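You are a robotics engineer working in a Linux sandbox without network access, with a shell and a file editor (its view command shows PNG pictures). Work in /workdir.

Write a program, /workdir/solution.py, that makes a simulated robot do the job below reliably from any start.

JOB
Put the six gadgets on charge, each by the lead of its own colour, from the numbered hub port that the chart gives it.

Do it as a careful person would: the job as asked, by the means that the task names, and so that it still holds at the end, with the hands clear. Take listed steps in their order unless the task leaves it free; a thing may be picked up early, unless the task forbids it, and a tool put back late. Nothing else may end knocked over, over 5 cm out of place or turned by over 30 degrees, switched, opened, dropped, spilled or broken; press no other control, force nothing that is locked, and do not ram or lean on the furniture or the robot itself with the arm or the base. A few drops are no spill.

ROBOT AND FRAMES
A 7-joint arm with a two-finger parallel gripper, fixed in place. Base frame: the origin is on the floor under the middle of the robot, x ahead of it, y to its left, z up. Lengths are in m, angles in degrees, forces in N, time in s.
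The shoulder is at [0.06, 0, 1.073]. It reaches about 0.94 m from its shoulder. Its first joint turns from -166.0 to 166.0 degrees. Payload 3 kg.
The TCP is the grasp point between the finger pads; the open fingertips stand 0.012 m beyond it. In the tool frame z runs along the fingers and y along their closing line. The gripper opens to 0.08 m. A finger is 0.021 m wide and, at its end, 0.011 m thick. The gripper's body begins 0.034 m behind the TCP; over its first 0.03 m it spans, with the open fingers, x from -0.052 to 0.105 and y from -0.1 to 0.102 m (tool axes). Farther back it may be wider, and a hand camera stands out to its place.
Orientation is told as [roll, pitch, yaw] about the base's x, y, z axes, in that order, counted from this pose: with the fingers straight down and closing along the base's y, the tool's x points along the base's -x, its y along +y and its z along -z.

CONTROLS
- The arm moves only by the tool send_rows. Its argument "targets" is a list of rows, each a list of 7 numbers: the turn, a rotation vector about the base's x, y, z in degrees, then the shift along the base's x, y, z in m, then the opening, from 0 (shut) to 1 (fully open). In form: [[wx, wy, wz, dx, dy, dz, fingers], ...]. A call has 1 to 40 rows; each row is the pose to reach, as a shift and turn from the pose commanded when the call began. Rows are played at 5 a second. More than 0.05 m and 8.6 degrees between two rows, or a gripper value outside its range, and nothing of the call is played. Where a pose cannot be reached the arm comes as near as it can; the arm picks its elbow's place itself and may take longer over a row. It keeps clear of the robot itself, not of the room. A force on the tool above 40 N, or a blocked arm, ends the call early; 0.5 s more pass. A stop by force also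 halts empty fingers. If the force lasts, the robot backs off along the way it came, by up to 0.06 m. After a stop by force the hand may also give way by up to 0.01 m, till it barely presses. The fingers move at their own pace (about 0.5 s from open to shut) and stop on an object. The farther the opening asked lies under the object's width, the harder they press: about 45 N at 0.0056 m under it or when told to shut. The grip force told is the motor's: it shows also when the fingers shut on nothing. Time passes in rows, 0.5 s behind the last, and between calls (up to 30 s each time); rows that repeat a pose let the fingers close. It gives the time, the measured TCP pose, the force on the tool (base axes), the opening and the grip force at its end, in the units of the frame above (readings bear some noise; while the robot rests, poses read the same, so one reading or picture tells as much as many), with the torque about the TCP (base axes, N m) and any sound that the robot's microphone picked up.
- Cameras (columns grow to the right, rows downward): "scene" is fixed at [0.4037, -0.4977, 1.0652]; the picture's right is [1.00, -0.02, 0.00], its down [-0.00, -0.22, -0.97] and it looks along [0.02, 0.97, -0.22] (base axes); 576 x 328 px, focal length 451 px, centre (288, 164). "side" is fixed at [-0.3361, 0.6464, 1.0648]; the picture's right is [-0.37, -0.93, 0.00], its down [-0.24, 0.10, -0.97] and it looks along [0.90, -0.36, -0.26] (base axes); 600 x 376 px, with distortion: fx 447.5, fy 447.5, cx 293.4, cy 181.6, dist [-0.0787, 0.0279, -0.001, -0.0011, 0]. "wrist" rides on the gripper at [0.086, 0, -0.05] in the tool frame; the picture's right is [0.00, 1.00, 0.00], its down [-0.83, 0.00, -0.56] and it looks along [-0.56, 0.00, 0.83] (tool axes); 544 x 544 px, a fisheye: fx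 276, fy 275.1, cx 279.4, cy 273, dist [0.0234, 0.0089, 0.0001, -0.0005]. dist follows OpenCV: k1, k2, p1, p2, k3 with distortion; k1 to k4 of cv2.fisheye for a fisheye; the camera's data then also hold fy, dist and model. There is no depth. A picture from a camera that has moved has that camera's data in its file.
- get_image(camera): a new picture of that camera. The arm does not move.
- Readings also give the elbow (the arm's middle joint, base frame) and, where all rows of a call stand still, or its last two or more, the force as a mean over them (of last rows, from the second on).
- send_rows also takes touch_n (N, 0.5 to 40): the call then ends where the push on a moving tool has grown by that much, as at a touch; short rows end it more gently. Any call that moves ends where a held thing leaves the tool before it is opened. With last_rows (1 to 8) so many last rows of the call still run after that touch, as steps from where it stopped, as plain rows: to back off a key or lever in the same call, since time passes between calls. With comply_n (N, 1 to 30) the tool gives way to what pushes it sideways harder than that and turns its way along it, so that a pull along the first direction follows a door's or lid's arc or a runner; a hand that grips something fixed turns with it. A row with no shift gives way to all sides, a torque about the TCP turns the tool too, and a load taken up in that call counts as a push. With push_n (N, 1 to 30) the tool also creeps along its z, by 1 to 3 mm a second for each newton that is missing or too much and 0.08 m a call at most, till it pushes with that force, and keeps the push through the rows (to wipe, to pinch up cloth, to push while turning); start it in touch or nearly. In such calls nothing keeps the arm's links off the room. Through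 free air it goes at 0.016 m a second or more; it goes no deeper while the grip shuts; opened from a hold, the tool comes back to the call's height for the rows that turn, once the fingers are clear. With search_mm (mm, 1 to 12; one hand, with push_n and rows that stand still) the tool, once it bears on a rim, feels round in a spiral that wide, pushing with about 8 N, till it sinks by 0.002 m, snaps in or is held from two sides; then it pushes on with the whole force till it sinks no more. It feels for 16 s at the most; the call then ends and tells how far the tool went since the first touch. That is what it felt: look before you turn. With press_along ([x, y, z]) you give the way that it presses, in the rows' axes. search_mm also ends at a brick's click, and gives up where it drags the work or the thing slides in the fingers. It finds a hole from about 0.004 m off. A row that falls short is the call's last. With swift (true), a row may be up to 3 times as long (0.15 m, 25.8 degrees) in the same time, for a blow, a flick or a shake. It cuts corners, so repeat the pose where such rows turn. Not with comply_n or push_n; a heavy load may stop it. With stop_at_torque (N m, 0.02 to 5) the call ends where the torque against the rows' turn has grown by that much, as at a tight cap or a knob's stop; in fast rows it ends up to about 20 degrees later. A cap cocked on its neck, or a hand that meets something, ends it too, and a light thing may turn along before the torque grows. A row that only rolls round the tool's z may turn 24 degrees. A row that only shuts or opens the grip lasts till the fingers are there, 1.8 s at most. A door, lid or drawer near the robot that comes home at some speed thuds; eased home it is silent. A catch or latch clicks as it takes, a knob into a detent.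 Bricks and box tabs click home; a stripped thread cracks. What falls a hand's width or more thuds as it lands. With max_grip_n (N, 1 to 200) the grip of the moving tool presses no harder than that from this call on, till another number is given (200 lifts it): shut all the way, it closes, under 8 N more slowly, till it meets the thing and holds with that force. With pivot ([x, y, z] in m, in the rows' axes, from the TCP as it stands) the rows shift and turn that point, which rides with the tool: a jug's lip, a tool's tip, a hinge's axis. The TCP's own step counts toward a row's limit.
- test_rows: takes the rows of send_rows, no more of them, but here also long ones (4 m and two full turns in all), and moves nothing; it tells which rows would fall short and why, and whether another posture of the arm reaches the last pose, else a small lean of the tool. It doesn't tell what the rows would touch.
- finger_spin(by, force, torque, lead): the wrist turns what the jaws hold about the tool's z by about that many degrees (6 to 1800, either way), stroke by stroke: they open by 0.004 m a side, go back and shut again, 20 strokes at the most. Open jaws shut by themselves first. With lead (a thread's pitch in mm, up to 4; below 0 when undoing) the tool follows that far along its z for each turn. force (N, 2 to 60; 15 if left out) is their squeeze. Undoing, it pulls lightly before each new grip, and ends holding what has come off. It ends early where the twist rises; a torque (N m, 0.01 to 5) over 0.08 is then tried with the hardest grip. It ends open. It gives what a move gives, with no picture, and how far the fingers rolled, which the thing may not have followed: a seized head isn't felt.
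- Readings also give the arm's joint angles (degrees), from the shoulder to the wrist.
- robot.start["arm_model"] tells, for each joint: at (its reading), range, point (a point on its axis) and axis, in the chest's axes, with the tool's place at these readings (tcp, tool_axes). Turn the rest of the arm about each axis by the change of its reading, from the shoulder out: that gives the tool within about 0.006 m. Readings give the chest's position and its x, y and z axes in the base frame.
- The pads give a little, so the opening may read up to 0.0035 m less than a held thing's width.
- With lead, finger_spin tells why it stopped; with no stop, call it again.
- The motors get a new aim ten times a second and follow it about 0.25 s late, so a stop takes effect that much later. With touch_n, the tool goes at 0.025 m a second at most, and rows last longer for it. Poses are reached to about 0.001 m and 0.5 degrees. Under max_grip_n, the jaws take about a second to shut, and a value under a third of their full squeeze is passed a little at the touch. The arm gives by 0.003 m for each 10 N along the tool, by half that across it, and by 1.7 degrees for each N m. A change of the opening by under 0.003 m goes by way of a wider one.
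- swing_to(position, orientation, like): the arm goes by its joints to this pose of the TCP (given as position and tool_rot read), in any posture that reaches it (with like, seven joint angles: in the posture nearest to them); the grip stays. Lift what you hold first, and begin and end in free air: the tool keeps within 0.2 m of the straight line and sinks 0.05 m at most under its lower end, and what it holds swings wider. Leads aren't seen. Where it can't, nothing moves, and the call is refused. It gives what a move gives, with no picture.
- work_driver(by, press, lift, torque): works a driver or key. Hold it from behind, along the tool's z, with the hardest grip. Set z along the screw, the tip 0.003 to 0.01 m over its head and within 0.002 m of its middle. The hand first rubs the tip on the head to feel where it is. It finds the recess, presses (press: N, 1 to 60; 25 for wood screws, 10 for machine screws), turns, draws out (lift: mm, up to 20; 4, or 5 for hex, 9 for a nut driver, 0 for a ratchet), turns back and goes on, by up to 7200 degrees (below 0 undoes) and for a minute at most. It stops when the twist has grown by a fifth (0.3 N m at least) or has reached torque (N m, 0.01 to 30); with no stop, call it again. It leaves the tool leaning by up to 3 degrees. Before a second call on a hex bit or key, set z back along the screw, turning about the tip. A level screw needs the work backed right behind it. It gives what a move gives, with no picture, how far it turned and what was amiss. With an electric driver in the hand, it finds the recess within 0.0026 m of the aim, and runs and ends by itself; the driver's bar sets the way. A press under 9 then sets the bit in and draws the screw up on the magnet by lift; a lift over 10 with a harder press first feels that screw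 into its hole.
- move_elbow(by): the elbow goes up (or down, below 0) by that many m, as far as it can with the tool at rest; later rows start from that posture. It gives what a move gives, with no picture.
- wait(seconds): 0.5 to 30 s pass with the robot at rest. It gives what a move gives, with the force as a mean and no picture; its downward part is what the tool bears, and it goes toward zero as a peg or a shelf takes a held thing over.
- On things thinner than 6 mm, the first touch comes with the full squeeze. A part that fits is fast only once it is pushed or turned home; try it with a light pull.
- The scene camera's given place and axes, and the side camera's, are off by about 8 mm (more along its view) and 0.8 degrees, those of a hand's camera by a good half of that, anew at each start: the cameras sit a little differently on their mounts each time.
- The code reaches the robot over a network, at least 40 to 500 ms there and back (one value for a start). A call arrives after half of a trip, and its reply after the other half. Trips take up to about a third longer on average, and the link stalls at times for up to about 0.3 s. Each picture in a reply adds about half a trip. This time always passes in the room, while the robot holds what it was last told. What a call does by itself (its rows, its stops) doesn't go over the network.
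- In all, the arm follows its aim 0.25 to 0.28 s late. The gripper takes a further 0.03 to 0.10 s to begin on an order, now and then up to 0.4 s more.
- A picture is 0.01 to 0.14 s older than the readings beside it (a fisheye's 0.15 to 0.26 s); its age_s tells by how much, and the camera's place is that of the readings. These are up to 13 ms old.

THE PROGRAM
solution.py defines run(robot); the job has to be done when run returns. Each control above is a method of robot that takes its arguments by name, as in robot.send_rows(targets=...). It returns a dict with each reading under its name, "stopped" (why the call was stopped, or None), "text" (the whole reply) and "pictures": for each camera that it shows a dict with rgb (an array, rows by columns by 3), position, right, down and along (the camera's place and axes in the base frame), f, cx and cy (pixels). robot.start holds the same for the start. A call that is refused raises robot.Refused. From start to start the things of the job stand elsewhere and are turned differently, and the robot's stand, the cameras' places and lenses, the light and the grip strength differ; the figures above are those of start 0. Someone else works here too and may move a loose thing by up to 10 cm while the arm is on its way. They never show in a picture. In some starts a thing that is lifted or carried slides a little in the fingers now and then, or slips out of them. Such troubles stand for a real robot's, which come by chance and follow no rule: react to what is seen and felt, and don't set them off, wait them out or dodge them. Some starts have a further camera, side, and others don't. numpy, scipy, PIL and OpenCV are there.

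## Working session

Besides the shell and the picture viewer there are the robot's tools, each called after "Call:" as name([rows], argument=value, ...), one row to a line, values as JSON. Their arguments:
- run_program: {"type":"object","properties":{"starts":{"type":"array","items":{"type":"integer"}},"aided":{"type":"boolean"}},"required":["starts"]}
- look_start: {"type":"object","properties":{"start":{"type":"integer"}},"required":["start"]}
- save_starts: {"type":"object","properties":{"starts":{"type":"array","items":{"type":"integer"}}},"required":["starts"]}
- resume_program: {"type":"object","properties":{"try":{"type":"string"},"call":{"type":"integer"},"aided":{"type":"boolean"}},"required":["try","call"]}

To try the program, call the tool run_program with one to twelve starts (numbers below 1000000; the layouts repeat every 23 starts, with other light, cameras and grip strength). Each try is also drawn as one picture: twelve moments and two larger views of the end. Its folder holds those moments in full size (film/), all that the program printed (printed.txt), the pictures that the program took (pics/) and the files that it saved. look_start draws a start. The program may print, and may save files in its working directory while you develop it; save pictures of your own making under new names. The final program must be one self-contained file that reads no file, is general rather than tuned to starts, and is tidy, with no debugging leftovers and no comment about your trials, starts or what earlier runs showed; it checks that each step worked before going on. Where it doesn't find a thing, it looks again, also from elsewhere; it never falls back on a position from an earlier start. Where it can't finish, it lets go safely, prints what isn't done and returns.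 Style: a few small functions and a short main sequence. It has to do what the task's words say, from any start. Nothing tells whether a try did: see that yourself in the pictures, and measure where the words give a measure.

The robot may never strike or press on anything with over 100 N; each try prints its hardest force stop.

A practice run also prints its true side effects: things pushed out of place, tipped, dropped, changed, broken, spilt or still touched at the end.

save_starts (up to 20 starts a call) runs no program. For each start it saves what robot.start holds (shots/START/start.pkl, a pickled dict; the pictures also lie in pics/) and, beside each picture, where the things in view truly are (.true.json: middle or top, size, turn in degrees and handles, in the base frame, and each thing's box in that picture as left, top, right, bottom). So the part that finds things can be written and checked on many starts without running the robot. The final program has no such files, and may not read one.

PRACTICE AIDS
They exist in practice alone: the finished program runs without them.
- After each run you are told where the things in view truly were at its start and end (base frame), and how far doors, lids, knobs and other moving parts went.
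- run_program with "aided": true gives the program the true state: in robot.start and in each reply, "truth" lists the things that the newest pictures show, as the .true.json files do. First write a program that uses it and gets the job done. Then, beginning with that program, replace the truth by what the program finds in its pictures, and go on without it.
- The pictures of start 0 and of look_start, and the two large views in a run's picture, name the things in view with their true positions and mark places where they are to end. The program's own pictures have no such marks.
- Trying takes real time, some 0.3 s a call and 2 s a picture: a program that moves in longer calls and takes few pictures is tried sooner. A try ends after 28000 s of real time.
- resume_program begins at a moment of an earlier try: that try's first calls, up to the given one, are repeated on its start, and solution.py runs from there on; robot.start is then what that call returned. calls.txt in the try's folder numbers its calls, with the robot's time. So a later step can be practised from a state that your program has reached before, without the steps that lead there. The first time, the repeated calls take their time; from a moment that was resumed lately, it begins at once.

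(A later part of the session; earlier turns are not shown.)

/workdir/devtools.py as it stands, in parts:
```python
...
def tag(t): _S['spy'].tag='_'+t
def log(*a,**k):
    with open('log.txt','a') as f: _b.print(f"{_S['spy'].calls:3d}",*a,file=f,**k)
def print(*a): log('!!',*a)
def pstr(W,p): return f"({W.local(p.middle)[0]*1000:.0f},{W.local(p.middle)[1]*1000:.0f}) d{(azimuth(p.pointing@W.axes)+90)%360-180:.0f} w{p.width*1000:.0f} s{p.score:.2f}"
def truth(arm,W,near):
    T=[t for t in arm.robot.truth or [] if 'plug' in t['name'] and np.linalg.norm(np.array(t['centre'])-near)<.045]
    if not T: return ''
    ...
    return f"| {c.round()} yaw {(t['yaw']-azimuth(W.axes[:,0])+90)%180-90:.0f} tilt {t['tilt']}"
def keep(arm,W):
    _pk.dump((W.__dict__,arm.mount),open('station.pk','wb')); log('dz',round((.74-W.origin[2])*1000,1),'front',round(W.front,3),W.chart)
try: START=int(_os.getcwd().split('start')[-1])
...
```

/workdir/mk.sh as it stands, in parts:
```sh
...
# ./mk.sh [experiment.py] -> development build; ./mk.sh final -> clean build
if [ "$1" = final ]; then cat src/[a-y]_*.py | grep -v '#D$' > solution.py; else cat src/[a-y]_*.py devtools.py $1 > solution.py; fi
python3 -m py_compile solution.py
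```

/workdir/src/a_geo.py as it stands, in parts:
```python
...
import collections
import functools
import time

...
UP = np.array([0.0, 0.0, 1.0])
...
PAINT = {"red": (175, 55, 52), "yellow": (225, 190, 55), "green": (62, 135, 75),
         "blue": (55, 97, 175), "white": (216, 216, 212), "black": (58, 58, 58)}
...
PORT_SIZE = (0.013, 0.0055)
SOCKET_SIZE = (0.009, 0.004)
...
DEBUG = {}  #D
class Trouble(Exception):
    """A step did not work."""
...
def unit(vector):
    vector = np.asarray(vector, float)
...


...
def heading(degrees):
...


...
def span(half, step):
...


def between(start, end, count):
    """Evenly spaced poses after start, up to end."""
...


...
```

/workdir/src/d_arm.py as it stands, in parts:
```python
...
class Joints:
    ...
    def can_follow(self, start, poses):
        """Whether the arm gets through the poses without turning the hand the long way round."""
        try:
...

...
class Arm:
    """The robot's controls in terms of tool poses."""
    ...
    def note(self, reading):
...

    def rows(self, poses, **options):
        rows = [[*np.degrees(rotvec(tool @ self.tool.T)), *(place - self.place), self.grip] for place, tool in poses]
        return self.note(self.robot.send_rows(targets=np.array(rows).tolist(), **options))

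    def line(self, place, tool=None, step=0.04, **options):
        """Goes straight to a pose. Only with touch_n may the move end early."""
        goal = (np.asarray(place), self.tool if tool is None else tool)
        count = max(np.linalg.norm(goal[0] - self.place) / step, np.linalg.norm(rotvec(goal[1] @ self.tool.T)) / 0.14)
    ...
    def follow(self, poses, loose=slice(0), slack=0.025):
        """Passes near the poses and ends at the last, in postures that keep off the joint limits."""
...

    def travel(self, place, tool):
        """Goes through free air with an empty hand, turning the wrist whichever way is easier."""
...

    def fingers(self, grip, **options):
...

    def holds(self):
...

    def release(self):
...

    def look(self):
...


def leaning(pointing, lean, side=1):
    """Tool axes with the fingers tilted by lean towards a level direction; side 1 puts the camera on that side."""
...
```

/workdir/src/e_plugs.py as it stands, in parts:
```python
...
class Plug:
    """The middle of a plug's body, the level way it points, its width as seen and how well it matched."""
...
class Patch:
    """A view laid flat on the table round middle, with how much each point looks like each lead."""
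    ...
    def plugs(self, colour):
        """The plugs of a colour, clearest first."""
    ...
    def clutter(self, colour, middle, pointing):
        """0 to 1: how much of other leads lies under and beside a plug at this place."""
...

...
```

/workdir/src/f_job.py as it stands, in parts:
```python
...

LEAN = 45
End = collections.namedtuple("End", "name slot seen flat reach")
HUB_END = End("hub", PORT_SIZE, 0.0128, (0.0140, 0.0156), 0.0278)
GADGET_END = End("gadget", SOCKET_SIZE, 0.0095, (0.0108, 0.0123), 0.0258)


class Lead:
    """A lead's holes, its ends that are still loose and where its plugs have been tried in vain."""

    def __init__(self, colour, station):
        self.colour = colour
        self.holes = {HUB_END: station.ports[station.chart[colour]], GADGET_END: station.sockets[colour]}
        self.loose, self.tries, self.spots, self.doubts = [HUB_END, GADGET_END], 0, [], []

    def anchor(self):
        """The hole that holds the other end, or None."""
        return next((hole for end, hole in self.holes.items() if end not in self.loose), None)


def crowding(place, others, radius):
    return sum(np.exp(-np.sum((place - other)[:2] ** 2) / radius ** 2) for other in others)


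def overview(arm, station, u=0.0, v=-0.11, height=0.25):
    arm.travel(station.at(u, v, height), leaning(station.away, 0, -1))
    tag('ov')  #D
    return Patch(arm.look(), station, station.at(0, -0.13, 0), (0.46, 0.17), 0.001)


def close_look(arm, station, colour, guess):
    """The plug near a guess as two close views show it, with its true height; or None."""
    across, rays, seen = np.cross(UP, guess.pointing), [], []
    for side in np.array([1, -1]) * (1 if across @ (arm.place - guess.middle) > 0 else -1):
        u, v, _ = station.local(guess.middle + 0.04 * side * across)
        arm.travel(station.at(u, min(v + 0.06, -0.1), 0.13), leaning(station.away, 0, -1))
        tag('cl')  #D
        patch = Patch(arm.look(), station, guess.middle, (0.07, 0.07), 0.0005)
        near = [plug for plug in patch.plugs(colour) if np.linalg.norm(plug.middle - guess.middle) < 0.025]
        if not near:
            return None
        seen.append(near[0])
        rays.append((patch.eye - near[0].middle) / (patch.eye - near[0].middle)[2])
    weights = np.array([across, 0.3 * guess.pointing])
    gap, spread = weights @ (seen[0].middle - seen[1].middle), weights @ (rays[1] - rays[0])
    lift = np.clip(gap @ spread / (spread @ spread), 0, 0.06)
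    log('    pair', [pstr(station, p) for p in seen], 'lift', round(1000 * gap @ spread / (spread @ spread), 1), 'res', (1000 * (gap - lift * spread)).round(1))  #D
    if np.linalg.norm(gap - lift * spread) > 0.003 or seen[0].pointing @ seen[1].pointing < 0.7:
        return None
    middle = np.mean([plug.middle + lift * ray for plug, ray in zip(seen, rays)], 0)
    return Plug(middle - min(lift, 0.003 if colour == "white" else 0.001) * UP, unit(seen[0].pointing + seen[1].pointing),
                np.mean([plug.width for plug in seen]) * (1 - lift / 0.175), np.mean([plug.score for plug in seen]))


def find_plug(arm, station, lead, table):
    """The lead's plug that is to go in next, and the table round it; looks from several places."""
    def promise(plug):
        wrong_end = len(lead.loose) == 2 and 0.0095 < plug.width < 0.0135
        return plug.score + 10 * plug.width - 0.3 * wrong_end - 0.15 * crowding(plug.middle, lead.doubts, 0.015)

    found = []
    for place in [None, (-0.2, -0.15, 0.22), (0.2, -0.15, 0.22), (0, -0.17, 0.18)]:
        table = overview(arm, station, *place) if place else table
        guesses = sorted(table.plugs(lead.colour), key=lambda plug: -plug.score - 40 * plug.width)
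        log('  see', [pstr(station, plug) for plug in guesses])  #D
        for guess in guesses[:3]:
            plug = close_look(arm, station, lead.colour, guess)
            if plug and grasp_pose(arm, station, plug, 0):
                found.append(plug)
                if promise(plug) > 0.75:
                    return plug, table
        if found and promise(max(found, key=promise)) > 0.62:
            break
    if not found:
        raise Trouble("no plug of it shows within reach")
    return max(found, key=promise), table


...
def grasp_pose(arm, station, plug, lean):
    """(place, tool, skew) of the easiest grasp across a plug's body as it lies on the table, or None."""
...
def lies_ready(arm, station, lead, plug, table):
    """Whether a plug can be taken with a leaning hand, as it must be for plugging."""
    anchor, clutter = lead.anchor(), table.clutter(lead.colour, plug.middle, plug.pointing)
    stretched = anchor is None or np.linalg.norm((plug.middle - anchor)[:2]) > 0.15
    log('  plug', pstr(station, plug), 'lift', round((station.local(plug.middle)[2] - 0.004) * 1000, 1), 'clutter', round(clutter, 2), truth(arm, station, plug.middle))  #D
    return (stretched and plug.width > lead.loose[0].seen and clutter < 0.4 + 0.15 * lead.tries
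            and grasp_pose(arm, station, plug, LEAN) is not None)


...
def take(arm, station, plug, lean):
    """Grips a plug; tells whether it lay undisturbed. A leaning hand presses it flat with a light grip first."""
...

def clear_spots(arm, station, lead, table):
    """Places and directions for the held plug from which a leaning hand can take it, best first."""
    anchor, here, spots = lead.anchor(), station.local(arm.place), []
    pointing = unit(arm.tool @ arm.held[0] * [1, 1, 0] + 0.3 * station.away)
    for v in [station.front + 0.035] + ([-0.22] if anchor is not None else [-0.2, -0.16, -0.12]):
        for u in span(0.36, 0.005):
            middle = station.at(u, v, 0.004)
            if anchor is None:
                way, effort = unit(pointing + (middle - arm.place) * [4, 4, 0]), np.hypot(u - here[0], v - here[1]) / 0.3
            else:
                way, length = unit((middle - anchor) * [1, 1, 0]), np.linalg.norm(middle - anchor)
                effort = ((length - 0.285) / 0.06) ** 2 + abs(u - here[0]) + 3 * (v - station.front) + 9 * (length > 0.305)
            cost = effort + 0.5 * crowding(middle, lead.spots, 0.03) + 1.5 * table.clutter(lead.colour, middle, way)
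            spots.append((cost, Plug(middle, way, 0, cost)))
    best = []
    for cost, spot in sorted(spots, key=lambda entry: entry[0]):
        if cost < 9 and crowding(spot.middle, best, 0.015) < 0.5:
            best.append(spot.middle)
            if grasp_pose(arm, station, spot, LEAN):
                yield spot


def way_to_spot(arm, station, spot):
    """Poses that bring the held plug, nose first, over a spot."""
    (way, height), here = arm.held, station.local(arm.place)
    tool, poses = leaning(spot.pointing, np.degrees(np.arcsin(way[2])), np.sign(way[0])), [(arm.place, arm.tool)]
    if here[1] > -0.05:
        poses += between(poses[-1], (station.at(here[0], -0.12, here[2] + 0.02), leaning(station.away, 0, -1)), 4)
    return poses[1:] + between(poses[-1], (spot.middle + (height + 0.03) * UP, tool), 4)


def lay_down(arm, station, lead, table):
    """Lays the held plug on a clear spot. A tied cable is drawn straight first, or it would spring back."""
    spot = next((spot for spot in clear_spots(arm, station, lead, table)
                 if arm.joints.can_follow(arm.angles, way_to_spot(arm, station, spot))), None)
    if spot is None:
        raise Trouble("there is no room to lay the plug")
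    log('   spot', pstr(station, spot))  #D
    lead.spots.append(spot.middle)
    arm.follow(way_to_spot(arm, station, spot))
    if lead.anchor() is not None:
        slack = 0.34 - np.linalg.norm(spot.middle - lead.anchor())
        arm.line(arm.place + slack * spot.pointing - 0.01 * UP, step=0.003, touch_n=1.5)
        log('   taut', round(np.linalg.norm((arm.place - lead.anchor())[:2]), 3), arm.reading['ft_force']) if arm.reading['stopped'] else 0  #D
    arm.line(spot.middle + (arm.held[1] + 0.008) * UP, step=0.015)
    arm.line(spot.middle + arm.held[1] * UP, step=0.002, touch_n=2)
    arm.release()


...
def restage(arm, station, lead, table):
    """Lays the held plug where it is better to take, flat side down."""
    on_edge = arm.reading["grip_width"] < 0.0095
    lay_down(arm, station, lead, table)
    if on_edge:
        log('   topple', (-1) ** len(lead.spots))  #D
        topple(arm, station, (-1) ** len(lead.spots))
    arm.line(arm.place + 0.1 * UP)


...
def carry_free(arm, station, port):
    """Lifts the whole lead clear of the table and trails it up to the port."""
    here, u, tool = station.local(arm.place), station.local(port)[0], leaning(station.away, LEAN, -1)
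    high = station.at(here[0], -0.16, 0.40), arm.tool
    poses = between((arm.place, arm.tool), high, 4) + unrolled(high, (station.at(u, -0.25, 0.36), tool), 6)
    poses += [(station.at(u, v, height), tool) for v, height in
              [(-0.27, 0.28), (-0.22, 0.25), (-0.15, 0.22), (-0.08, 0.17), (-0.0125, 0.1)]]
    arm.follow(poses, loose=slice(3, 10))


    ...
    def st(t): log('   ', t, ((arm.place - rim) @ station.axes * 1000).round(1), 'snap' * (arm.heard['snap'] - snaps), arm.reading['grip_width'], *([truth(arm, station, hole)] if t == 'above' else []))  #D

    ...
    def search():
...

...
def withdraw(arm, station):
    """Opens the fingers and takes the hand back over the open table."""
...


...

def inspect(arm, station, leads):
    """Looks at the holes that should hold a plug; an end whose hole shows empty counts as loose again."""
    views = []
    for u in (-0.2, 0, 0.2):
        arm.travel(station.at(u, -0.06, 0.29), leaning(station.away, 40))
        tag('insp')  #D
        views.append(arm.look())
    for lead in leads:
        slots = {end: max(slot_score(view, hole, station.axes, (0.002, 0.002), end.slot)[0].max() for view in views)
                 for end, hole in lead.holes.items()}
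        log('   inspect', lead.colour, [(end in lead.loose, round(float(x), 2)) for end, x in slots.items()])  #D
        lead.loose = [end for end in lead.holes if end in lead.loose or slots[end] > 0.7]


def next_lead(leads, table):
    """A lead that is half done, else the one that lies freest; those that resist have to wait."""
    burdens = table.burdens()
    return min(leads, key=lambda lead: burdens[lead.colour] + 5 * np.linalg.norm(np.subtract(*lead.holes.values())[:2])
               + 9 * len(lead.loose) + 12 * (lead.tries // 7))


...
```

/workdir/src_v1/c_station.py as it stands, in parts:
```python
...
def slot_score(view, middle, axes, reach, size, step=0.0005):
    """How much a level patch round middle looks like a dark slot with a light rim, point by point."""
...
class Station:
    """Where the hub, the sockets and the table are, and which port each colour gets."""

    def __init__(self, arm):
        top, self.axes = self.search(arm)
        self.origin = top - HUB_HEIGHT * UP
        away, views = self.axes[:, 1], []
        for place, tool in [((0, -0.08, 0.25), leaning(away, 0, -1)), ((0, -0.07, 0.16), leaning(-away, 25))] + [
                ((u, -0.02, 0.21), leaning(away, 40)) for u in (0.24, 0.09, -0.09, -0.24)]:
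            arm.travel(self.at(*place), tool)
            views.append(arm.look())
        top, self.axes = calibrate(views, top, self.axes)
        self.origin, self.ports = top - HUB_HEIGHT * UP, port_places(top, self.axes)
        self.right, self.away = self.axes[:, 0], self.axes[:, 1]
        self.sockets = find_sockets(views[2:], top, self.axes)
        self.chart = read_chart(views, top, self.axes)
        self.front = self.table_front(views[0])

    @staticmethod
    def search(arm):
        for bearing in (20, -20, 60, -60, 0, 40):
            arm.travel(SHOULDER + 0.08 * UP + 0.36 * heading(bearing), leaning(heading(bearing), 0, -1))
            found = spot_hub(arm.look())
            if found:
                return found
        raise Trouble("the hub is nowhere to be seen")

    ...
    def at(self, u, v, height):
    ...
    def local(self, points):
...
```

```bash
cd /workdir && python3 - <<'EOF'
s=open('src/f_job.py').read()
def rep(a,b):
    global s
    assert s.count(a)==1,a
    s=s.replace(a,b)
def fn(name,new):
    global s
    i=s.index('def '+name+'('); j=s.find('\n\n\n',i); j=len(s) if j<0 else j
    s=s[:i]+new.strip('\n')+s[j:]
i=s.index('LEAN = 45'); j=s.index('def crowding')
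s=s[:i]+'''LEAN = 45
MOST_TRIES = 20
End = collections.namedtuple("End", "name least_seen flat reach")
HUB_END = End("hub", 0.0128, (0.0140, 0.0156), 0.0278)
GADGET_END = End("gadget", 0.0095, (0.0108, 0.0123), 0.0258)


class Lead:
    """A lead's holes, its ends that are still loose, and where its next plug has been taken and laid."""

    def __init__(self, colour, station):
        self.colour = colour
        self.holes = {HUB_END: station.ports[station.chart[colour]], GADGET_END: station.sockets[colour]}
        self.loose, self.tries, self.was_whole = [HUB_END, GADGET_END], 0, False
        self.taken, self.laid = [], []

    def anchor(self):
        """The hole that holds the other end, or None."""
        return next((hole for end, hole in self.holes.items() if end not in self.loose), None)

    def seated(self, end):
        self.loose.remove(end)
        self.taken, self.laid, self.was_whole = [], [], self.was_whole or not self.loose


'''+s[j:]
fn('close_look','''
def joined(colour, patches, plugs):
    """The plug that two patches show as these two, at its true height; or None if they differ."""
    rays = [(patch.eye - plug.middle) / (patch.eye - plug.middle)[2] for patch, plug in zip(patches, plugs)]
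    if plugs[0].pointing @ plugs[1].pointing < 0.7:
        return None
    pointing = unit(plugs[0].pointing + plugs[1].pointing)
    weights = np.array([np.cross(UP, pointing), 0.3 * pointing])
    gap, spread = weights @ (plugs[0].middle - plugs[1].middle), weights @ (rays[1] - rays[0])
    lift = np.clip(gap @ spread / (spread @ spread), 0, 0.035)
    if np.linalg.norm(gap - lift * spread) > 0.0025:
        return None
    middle = np.mean([plug.middle + lift * ray for plug, ray in zip(plugs, rays)], 0)
    return Plug(middle - min(lift, 0.003 if colour == "white" else 0.001) * UP, pointing,
                np.mean([plug.width for plug in plugs]) * (1 - lift / 0.175),
                np.mean([plug.score for plug in plugs]) - 3 * lift)


def close_look(arm, station, colour, guess):
    """The plugs near a guess as two close views show them."""
    across, patches = np.cross(UP, guess.pointing), []
    for side in np.array([1, -1]) * (1 if across @ (arm.place - guess.middle) > 0 else -1):
        u, v, _ = station.local(guess.middle + 0.04 * side * across)
        arm.travel(station.at(u, min(v + 0.06, -0.1), 0.13), leaning(station.away, 0, -1))
        tag('cl')  #D
        patches.append(Patch(arm.look(), station, guess.middle, (0.07, 0.07), 0.0005))
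    seen = [[plug for plug in patch.plugs(colour) if np.linalg.norm(plug.middle - guess.middle) < 0.03] for patch in patches]
    log('    pair', [[pstr(station, p) for p in ps] for ps in seen])  #D
    return [plug for pair in itertools.product(*seen) if (plug := joined(colour, patches, pair))]
''')
fn('find_plug','''
def find_plug(arm, station, lead, table):
    """The lead's plug that is to go in next, or None, and the table round it; looks from several places."""
    def promise(plug):
        wrong_end = len(lead.loose) == 2 and 0.0095 < plug.width < 0.0135
        return plug.score + 10 * plug.width - 0.3 * wrong_end - 0.08 * crowding(plug.middle, lead.taken, 0.015)

    found = []
    for place in [None, (-0.2, -0.15, 0.22), (0.2, -0.15, 0.22), (0, -0.17, 0.18)]:
        table = overview(arm, station, *place) if place else table
        guesses = sorted(table.plugs(lead.colour), key=lambda plug: -plug.score - 40 * plug.width)
        log('  see', [pstr(station, plug) for plug in guesses])  #D
        for guess in guesses[:3]:
            if crowding(guess.middle, [plug.middle for plug in found], 0.008) < 0.5:
                found += [plug for plug in close_look(arm, station, lead.colour, guess) if grasp_pose(arm, station, plug, 0)]
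            if found and max(map(promise, found)) > 0.75:
                break
        if found and max(map(promise, found)) > 0.65:
            break
    return max(found, key=promise, default=None), table
''')
rep("plug.width > lead.loose[0].seen and clutter < 0.4 + 0.15 * lead.tries","plug.width > lead.loose[0].least_seen and clutter < 0.6 + 0.15 * len(lead.taken)")
fn('clear_spots','''
def clear_spots(arm, station, lead, table, trailing):
    """Places and directions for the held plug, best first; trailing leaves room for the whole lead behind it."""
    anchor, here, spots = lead.anchor(), station.local(arm.place), []
    pointing = unit(arm.tool @ arm.held[0] * [1, 1, 0] + 0.3 * station.away)
    for v, u in itertools.product((station.front + 0.035, -0.22, -0.19, -0.16, -0.12), span(0.36, 0.005)):
        middle = station.at(u, v, 0.004)
        if anchor is not None:
            way, length = unit((middle - anchor) * [1, 1, 0]), np.linalg.norm(middle - anchor)
            effort = ((length - 0.285) / 0.06) ** 2 + abs(u - here[0]) + 4 * (v - station.front) + 9 * (length > 0.305)
        elif trailing:
            way, effort = np.copysign(1, u) * station.right, np.hypot((abs(u) - 0.2) / 0.2, (v + 0.17) / 0.05)
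        else:
            way, effort = unit(pointing + (middle - arm.place) * [4, 4, 0]), np.hypot(u - here[0], v - here[1]) / 0.3
        cost = effort + 0.5 * crowding(middle, lead.laid + lead.taken, 0.025) + 1.5 * table.clutter(lead.colour, middle, way)
        spots.append((cost, Plug(middle, way, 0, 0)))
    best = []
    for cost, spot in sorted(spots, key=lambda entry: entry[0]):
        if cost < 9 and len(best) < 25 and crowding(spot.middle, best, 0.015) < 0.5:
            best.append(spot.middle)
            if grasp_pose(arm, station, spot, LEAN):
                yield spot
''')
fn('way_to_spot','''
def way_to_spot(arm, station, spot, trailing):
    """Poses that bring the held plug, nose first, over a spot; trailing lifts the whole lead on the way."""
    (way, height), (u, v, here) = arm.held, station.local(arm.place)
    tool = leaning(spot.pointing, np.degrees(np.arcsin(way[2])), np.sign(way[0]))
    corners = [(station.at(u, -0.12, here + 0.02), leaning(station.away, 0, -1))] if v > -0.05 else []
    if trailing:
        corners = [(station.at(u, -0.16, 0.38), arm.tool), (spot.middle - 0.3 * spot.pointing + 0.36 * UP, tool)]
    corners = [(arm.place, arm.tool), *corners, (spot.middle + (height + 0.03) * UP, tool)]
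    return [pose for start, end in zip(corners, corners[1:]) for pose in between(start, end, 4)]
''')
rep('''    spot = next((spot for spot in clear_spots(arm, station, lead, table)
                 if arm.joints.can_follow(arm.angles, way_to_spot(arm, station, spot))), None)
    if spot is None:
        raise Trouble("there is no room to lay the plug")
    log('   spot', pstr(station, spot))  #D
    lead.spots.append(spot.middle)
    arm.follow(way_to_spot(arm, station, spot))
''','''    tangled = lead.anchor() is None and (len(lead.laid) % 3 == 2 or lies_flat(arm, GADGET_END))
    ways = ((spot, way_to_spot(arm, station, spot, trailing)) for trailing in (True, False)[not tangled:]
            for spot in clear_spots(arm, station, lead, table, trailing))
    spot, way = next(((spot, way) for spot, way in ways if arm.joints.can_follow(arm.angles, way)), (None, None))
    if spot is None:
        raise Trouble("there is no room to lay the plug")
    log('   spot', pstr(station, spot), 'trail' * (len(way) == 12))  #D
    lead.laid.append(spot.middle)
    arm.follow(way)
''')
rep('''def lay_down(''','''def lies_flat(arm, end):
    """Whether the fingers hold this kind of plug squarely across its width."""
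    return arm.holds() and end.flat[0] < arm.reading["grip_width"] < end.flat[1]


def lay_down(''')
s=s.replace("len(lead.spots)","len(lead.laid)")
rep("(station.at(u, -0.25, 0.36), tool)","(station.at(u, -0.21, 0.36), tool)")
rep("[(-0.27, 0.28), (-0.22, 0.25), (-0.15, 0.22)","[(-0.235, 0.28), (-0.2, 0.25), (-0.15, 0.22)")
fn('plug_in','''
def push(arm, depth, force):
    """Pushes straight down until it meets the force; tells whether a plug snapped home."""
    snaps = arm.heard["snap"]
    arm.rows(between((arm.place, arm.tool), (arm.place - depth * UP, arm.tool), int(depth / 0.002)), touch_n=force)
    st('push', arm)  #D
    return arm.heard["snap"] > snaps


def feel_round(arm):
    """Feels for the hole in a spiral; tells whether the plug snapped home."""
    snaps = arm.heard["snap"]
    arm.rows([(arm.place, arm.tool)] * 3, push_n=16, search_mm=3, press_along=[0, 0, -1])
    st('search', arm)  #D
    return arm.heard["snap"] > snaps


def grip_higher(arm, end):
    """Takes a plug that stands in its hole a little higher up."""
    log('   regrip')  #D
    arm.fingers((arm.reading["grip_width"] + 0.003) / 0.08)
    arm.rows([(arm.place + 0.005 * UP, arm.tool)])
    arm.fingers(0)
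    return lies_flat(arm, end)


def plug_in(arm, station, hole, end):
    """Pushes the held plug into the hole until it snaps home, and learns from where it went in."""
    rim, first_touch = hole - arm.held[1] * station.away + end.reach * UP, 0
    for aside in (0, -0.003, 0.003):
        if not lies_flat(arm, end):
            raise Trouble("the plug has slipped in the fingers")
        aim = rim + station.bias[end] + aside * station.away
        arm.line(aim + 0.007 * UP, leaning(station.away, LEAN, -1), step=0.015)
        DEBUG.update(rim=rim, W=station, snaps=arm.heard['snap'], hole=hole); tag('above'); arm.look(); st('above', arm)  #D
        home = push(arm, 0.026, 17)
        first_touch = max(first_touch, arm.place[2])
        home = home or arm.place[2] > rim[2] - 0.007 and feel_round(arm)
        if not home and arm.place[2] < first_touch - 0.0035:
            home = push(arm, 0.012, 20) or arm.place[2] < rim[2] - 0.0075 and grip_higher(arm, end) and push(arm, 0.012, 20)
        if home:
            station.bias[end] += 0.5 * np.clip((arm.place - rim - station.bias[end]) * [1, 1, 0], -0.002, 0.002)
            return
        arm.rows(between((arm.place, arm.tool), (arm.place + 0.018 * UP, arm.tool), 3))
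    raise Trouble("the plug does not snap home")


def pull_out(arm, station, lead):
    """Grips the lead's hub plug in its port and pulls it out."""
    tool = leaning(station.away, LEAN, -1)
    arm.held = tool.T @ -UP, 0.013
    place = lead.holes[HUB_END] - arm.held[1] * station.away + station.bias[HUB_END] + (HUB_END.reach - 0.009) * UP
    arm.travel(place - 0.1 * station.away + 0.16 * UP, tool)
    arm.release()
    arm.line(place - 0.04 * tool[:, 2] + 0.01 * UP, tool, step=0.02)
    arm.line(place, step=0.004, touch_n=8)
    arm.fingers(0)
    log('   pull out', ((arm.place - place) @ station.axes * 1000).round(1), arm.reading['grip_width'])  #D
    if not arm.holds():
        raise Trouble("the hub plug cannot be gripped in its port")
    lead.loose = [HUB_END, GADGET_END]
    arm.line(arm.place + 0.05 * UP, step=0.01)
''')
fn('attempt','''
def fetch(arm, station, lead, table):
    """Takes the lead's next plug; tells whether the grip is fit for plugging.

    A gadget plug that cannot be had is brought back to the table by pulling out the hub plug.
    """
    may_pull = lead.loose == [GADGET_END] and not lead.was_whole
    plug, table = (None, table) if may_pull and len(lead.taken) >= 6 else find_plug(arm, station, lead, table)
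    if plug:
        lean = LEAN if lies_ready(arm, station, lead, plug, table) else 0
        lead.taken.append(plug.middle)
        return take(arm, station, plug, lean) and lean and lies_flat(arm, lead.loose[0])
    if not may_pull:
        lead.tries += 3
        raise Trouble("no plug of it shows within reach")
    pull_out(arm, station, lead)
    return lies_flat(arm, HUB_END)


def attempt(arm, station, lead, table):
    """Plugs in the lead's next end, or else lays that plug better for the next attempt."""
    try:
        if fetch(arm, station, lead, table):
            end = lead.loose[0]
            (carry_free if lead.anchor() is None else carry_tied)(arm, station, lead.holes[end])
            plug_in(arm, station, lead.holes[end], end)
            lead.seated(end)
            return withdraw(arm, station)
    except Trouble as trouble:
        print(f"{lead.colour} lead: {trouble}")
    if arm.holds():
        restage(arm, station, lead, table)
    else:
        withdraw(arm, station)


def let_go(arm, station):
    """After a mishap, lowers what the hand holds to the open table and takes the hand away."""
    with contextlib.suppress(Trouble):
        if arm.holds():
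            u, v, height = station.local(arm.place)
            arm.line(station.at(u, np.clip(v, -0.22, -0.13), height + 0.01))
            arm.line(arm.place - height * UP, step=0.005, touch_n=3)
    with contextlib.suppress(Trouble):
        withdraw(arm, station)
''')
fn('inspect','''
def inspect(arm, station, leads):
    """Looks at every hole from several places; an end whose hole shows empty counts as loose again."""
    for end, size, limit, tool, places in [
            (HUB_END, PORT_SIZE, 0.8, leaning(station.away, 0, -1), [(0.1, -0.11, 0.25), (-0.1, -0.11, 0.25)]),
            (GADGET_END, SOCKET_SIZE, 0.7, leaning(station.away, 40), [(u, -0.06, 0.29) for u in (-0.2, 0, 0.2)])]:
        for place in places:
            arm.travel(station.at(*place), tool)
            tag('insp')  #D
            view = arm.look()
            for lead in leads:
                if end not in lead.loose and slot_score(view, lead.holes[end], station.axes, (0.002, 0.002), size)[0].max() > limit:
                    print(f"{lead.colour} lead: its {end.name} plug has come out")
                    lead.loose = [other for other in lead.holes if other in lead.loose + [end]]
''')
rep("+ 9 * len(lead.loose) + 12 * (lead.tries // 7))","+ 9 * len(lead.loose) + 12 * (lead.tries // 9) + 4 * (lead.tries > 3 and not lead.taken))")
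fn('run','''
def connect_all(arm, station, leads):
    """Works through the leads, and inspects the holes at the end and whenever a plug is heard to pop."""
    def left():
        return [lead for lead in leads if lead.loose and lead.tries < MOST_TRIES]

    for _ in range(4 * MOST_TRIES):
        try:
            if arm.heard.pop("pop", 0) or not left():
                inspect(arm, station, leads)
            if not left():
                return
            table = overview(arm, station)
            lead = next_lead(left(), table)
            lead.tries += 1
            log('==', lead.colour, lead.loose[0].name, lead.tries, 't', arm.reading['time'])  #D
            attempt(arm, station, lead, table)
        except Trouble as trouble:
            print(f"Trouble: {trouble}")
            let_go(arm, station)


def run(robot):
    arm = Arm(robot)
    try:
        station = Station(arm)
    except Trouble as trouble:
        return print(f"Not done: no lead is plugged in, for {trouble}")
    keep(arm, station)  #D
    leads = [Lead(colour, station) for colour in PAINT]
    connect_all(arm, station, leads)
    with contextlib.suppress(Trouble):
        arm.travel(station.at(0, -0.15, 0.32), leaning(station.away, 20))
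    tag('end'); arm.look()  #D
    missing = [f"the {lead.colour} lead's {end.name} plug" for lead in leads for end in lead.loose]
    print("Not done: not plugged in are " + ", ".join(missing) if missing else "All six gadgets are plugged in.")
''')
open('src/f_job.py','w').write(s.rstrip('\n')+'\n')

s=open('src/a_geo.py').read()
rep("import functools\n","import contextlib\nimport functools\nimport itertools\n")
open('src/a_geo.py','w').write(s)

s=open('src/c_station.py').read()
rep('''    def __init__(self, arm):
        top, self.axes = self.search(arm)
''','''    def __init__(self, arm):
        self.bias = collections.defaultdict(lambda: np.zeros(3))
        for aside in (0, 0.03, -0.03, 0.05):
            try:
                self.survey(arm, aside)
                return
            except Trouble as trouble:
                print(f"Looking again: {trouble}")
        raise Trouble("the hub, the gadgets and the chart cannot be made out")

    def survey(self, arm, aside):
        """Measures everything from six views; aside shifts the places that they are taken from."""
        arm.mount[:] = 0
        top, self.axes = self.search(arm, aside)
''')
rep("arm.travel(self.at(*place), tool)","arm.travel(self.at(*place) + aside * self.axes[:, 0], tool)")
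rep("def search(arm):","def search(arm, aside):")
rep("SHOULDER + 0.08 * UP + 0.36 * heading(bearing)","SHOULDER + (0.08 - aside) * UP + (0.36 + aside) * heading(bearing)")
open('src/c_station.py','w').write(s)

s=open('src/d_arm.py').read()
rep('''        return self.note(self.robot.send_rows(targets=np.array(rows).tolist(), **options))
''','''        try:
            return self.note(self.robot.send_rows(targets=np.array(rows).tolist(), **options))
        except self.robot.Refused as refusal:
            raise Trouble(f"a move was refused ({refusal})") from refusal
''')
open('src/d_arm.py','w').write(s)

s=open('devtools.py').read()
rep("_pk.dump((W.__dict__,arm.mount)","_pk.dump(({k:v for k,v in W.__dict__.items() if k!='bias'},arm.mount)")
s=s.replace("def keep(","""def st(t,arm):
    W=DEBUG['W']; log('   ',t,((arm.place-DEBUG['rim'])@W.axes*1000).round(1),'snap'*(arm.heard['snap']-DEBUG['snaps']),arm.reading['grip_width'],*([truth(arm,W,DEBUG['hole'])] if t=='above' else []))
def keep(""")
open('devtools.py','w').write(s)
EOF
cat > exp.py <<'EOF'
def experiment(robot):
    arm=Arm(robot); W=Station(arm); keep(arm,W)
    log('sock',round(DEBUG['sock'],2),'chart',round(DEBUG['chart'],2),'like',DEBUG['like'][-3:],'err',np.percentile(np.abs(DEBUG['err']),[50,90]).round(2),len(DEBUG['seen']))
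    S=np.array([W.local(W.sockets[c]) for c in ('red','blue','green','yellow','white','black')])*1000-[[-262.5,65,108],[-157.5,65,153],[-52.5,65,88],[52.5,65,108],[157.5,65,103],[262.5,65,138]]
    log('sockets off',np.abs(S).max(0).round(1),'origin',W.origin.round(3))
    P=overview(arm,W)
    log('plugs',{c:[f"{p.width*1000:.0f}/{p.score:.2f}" for p in P.plugs(c)] for c in PAINT})
EOF
./mk.sh exp.py
```

```text
(no output)
```

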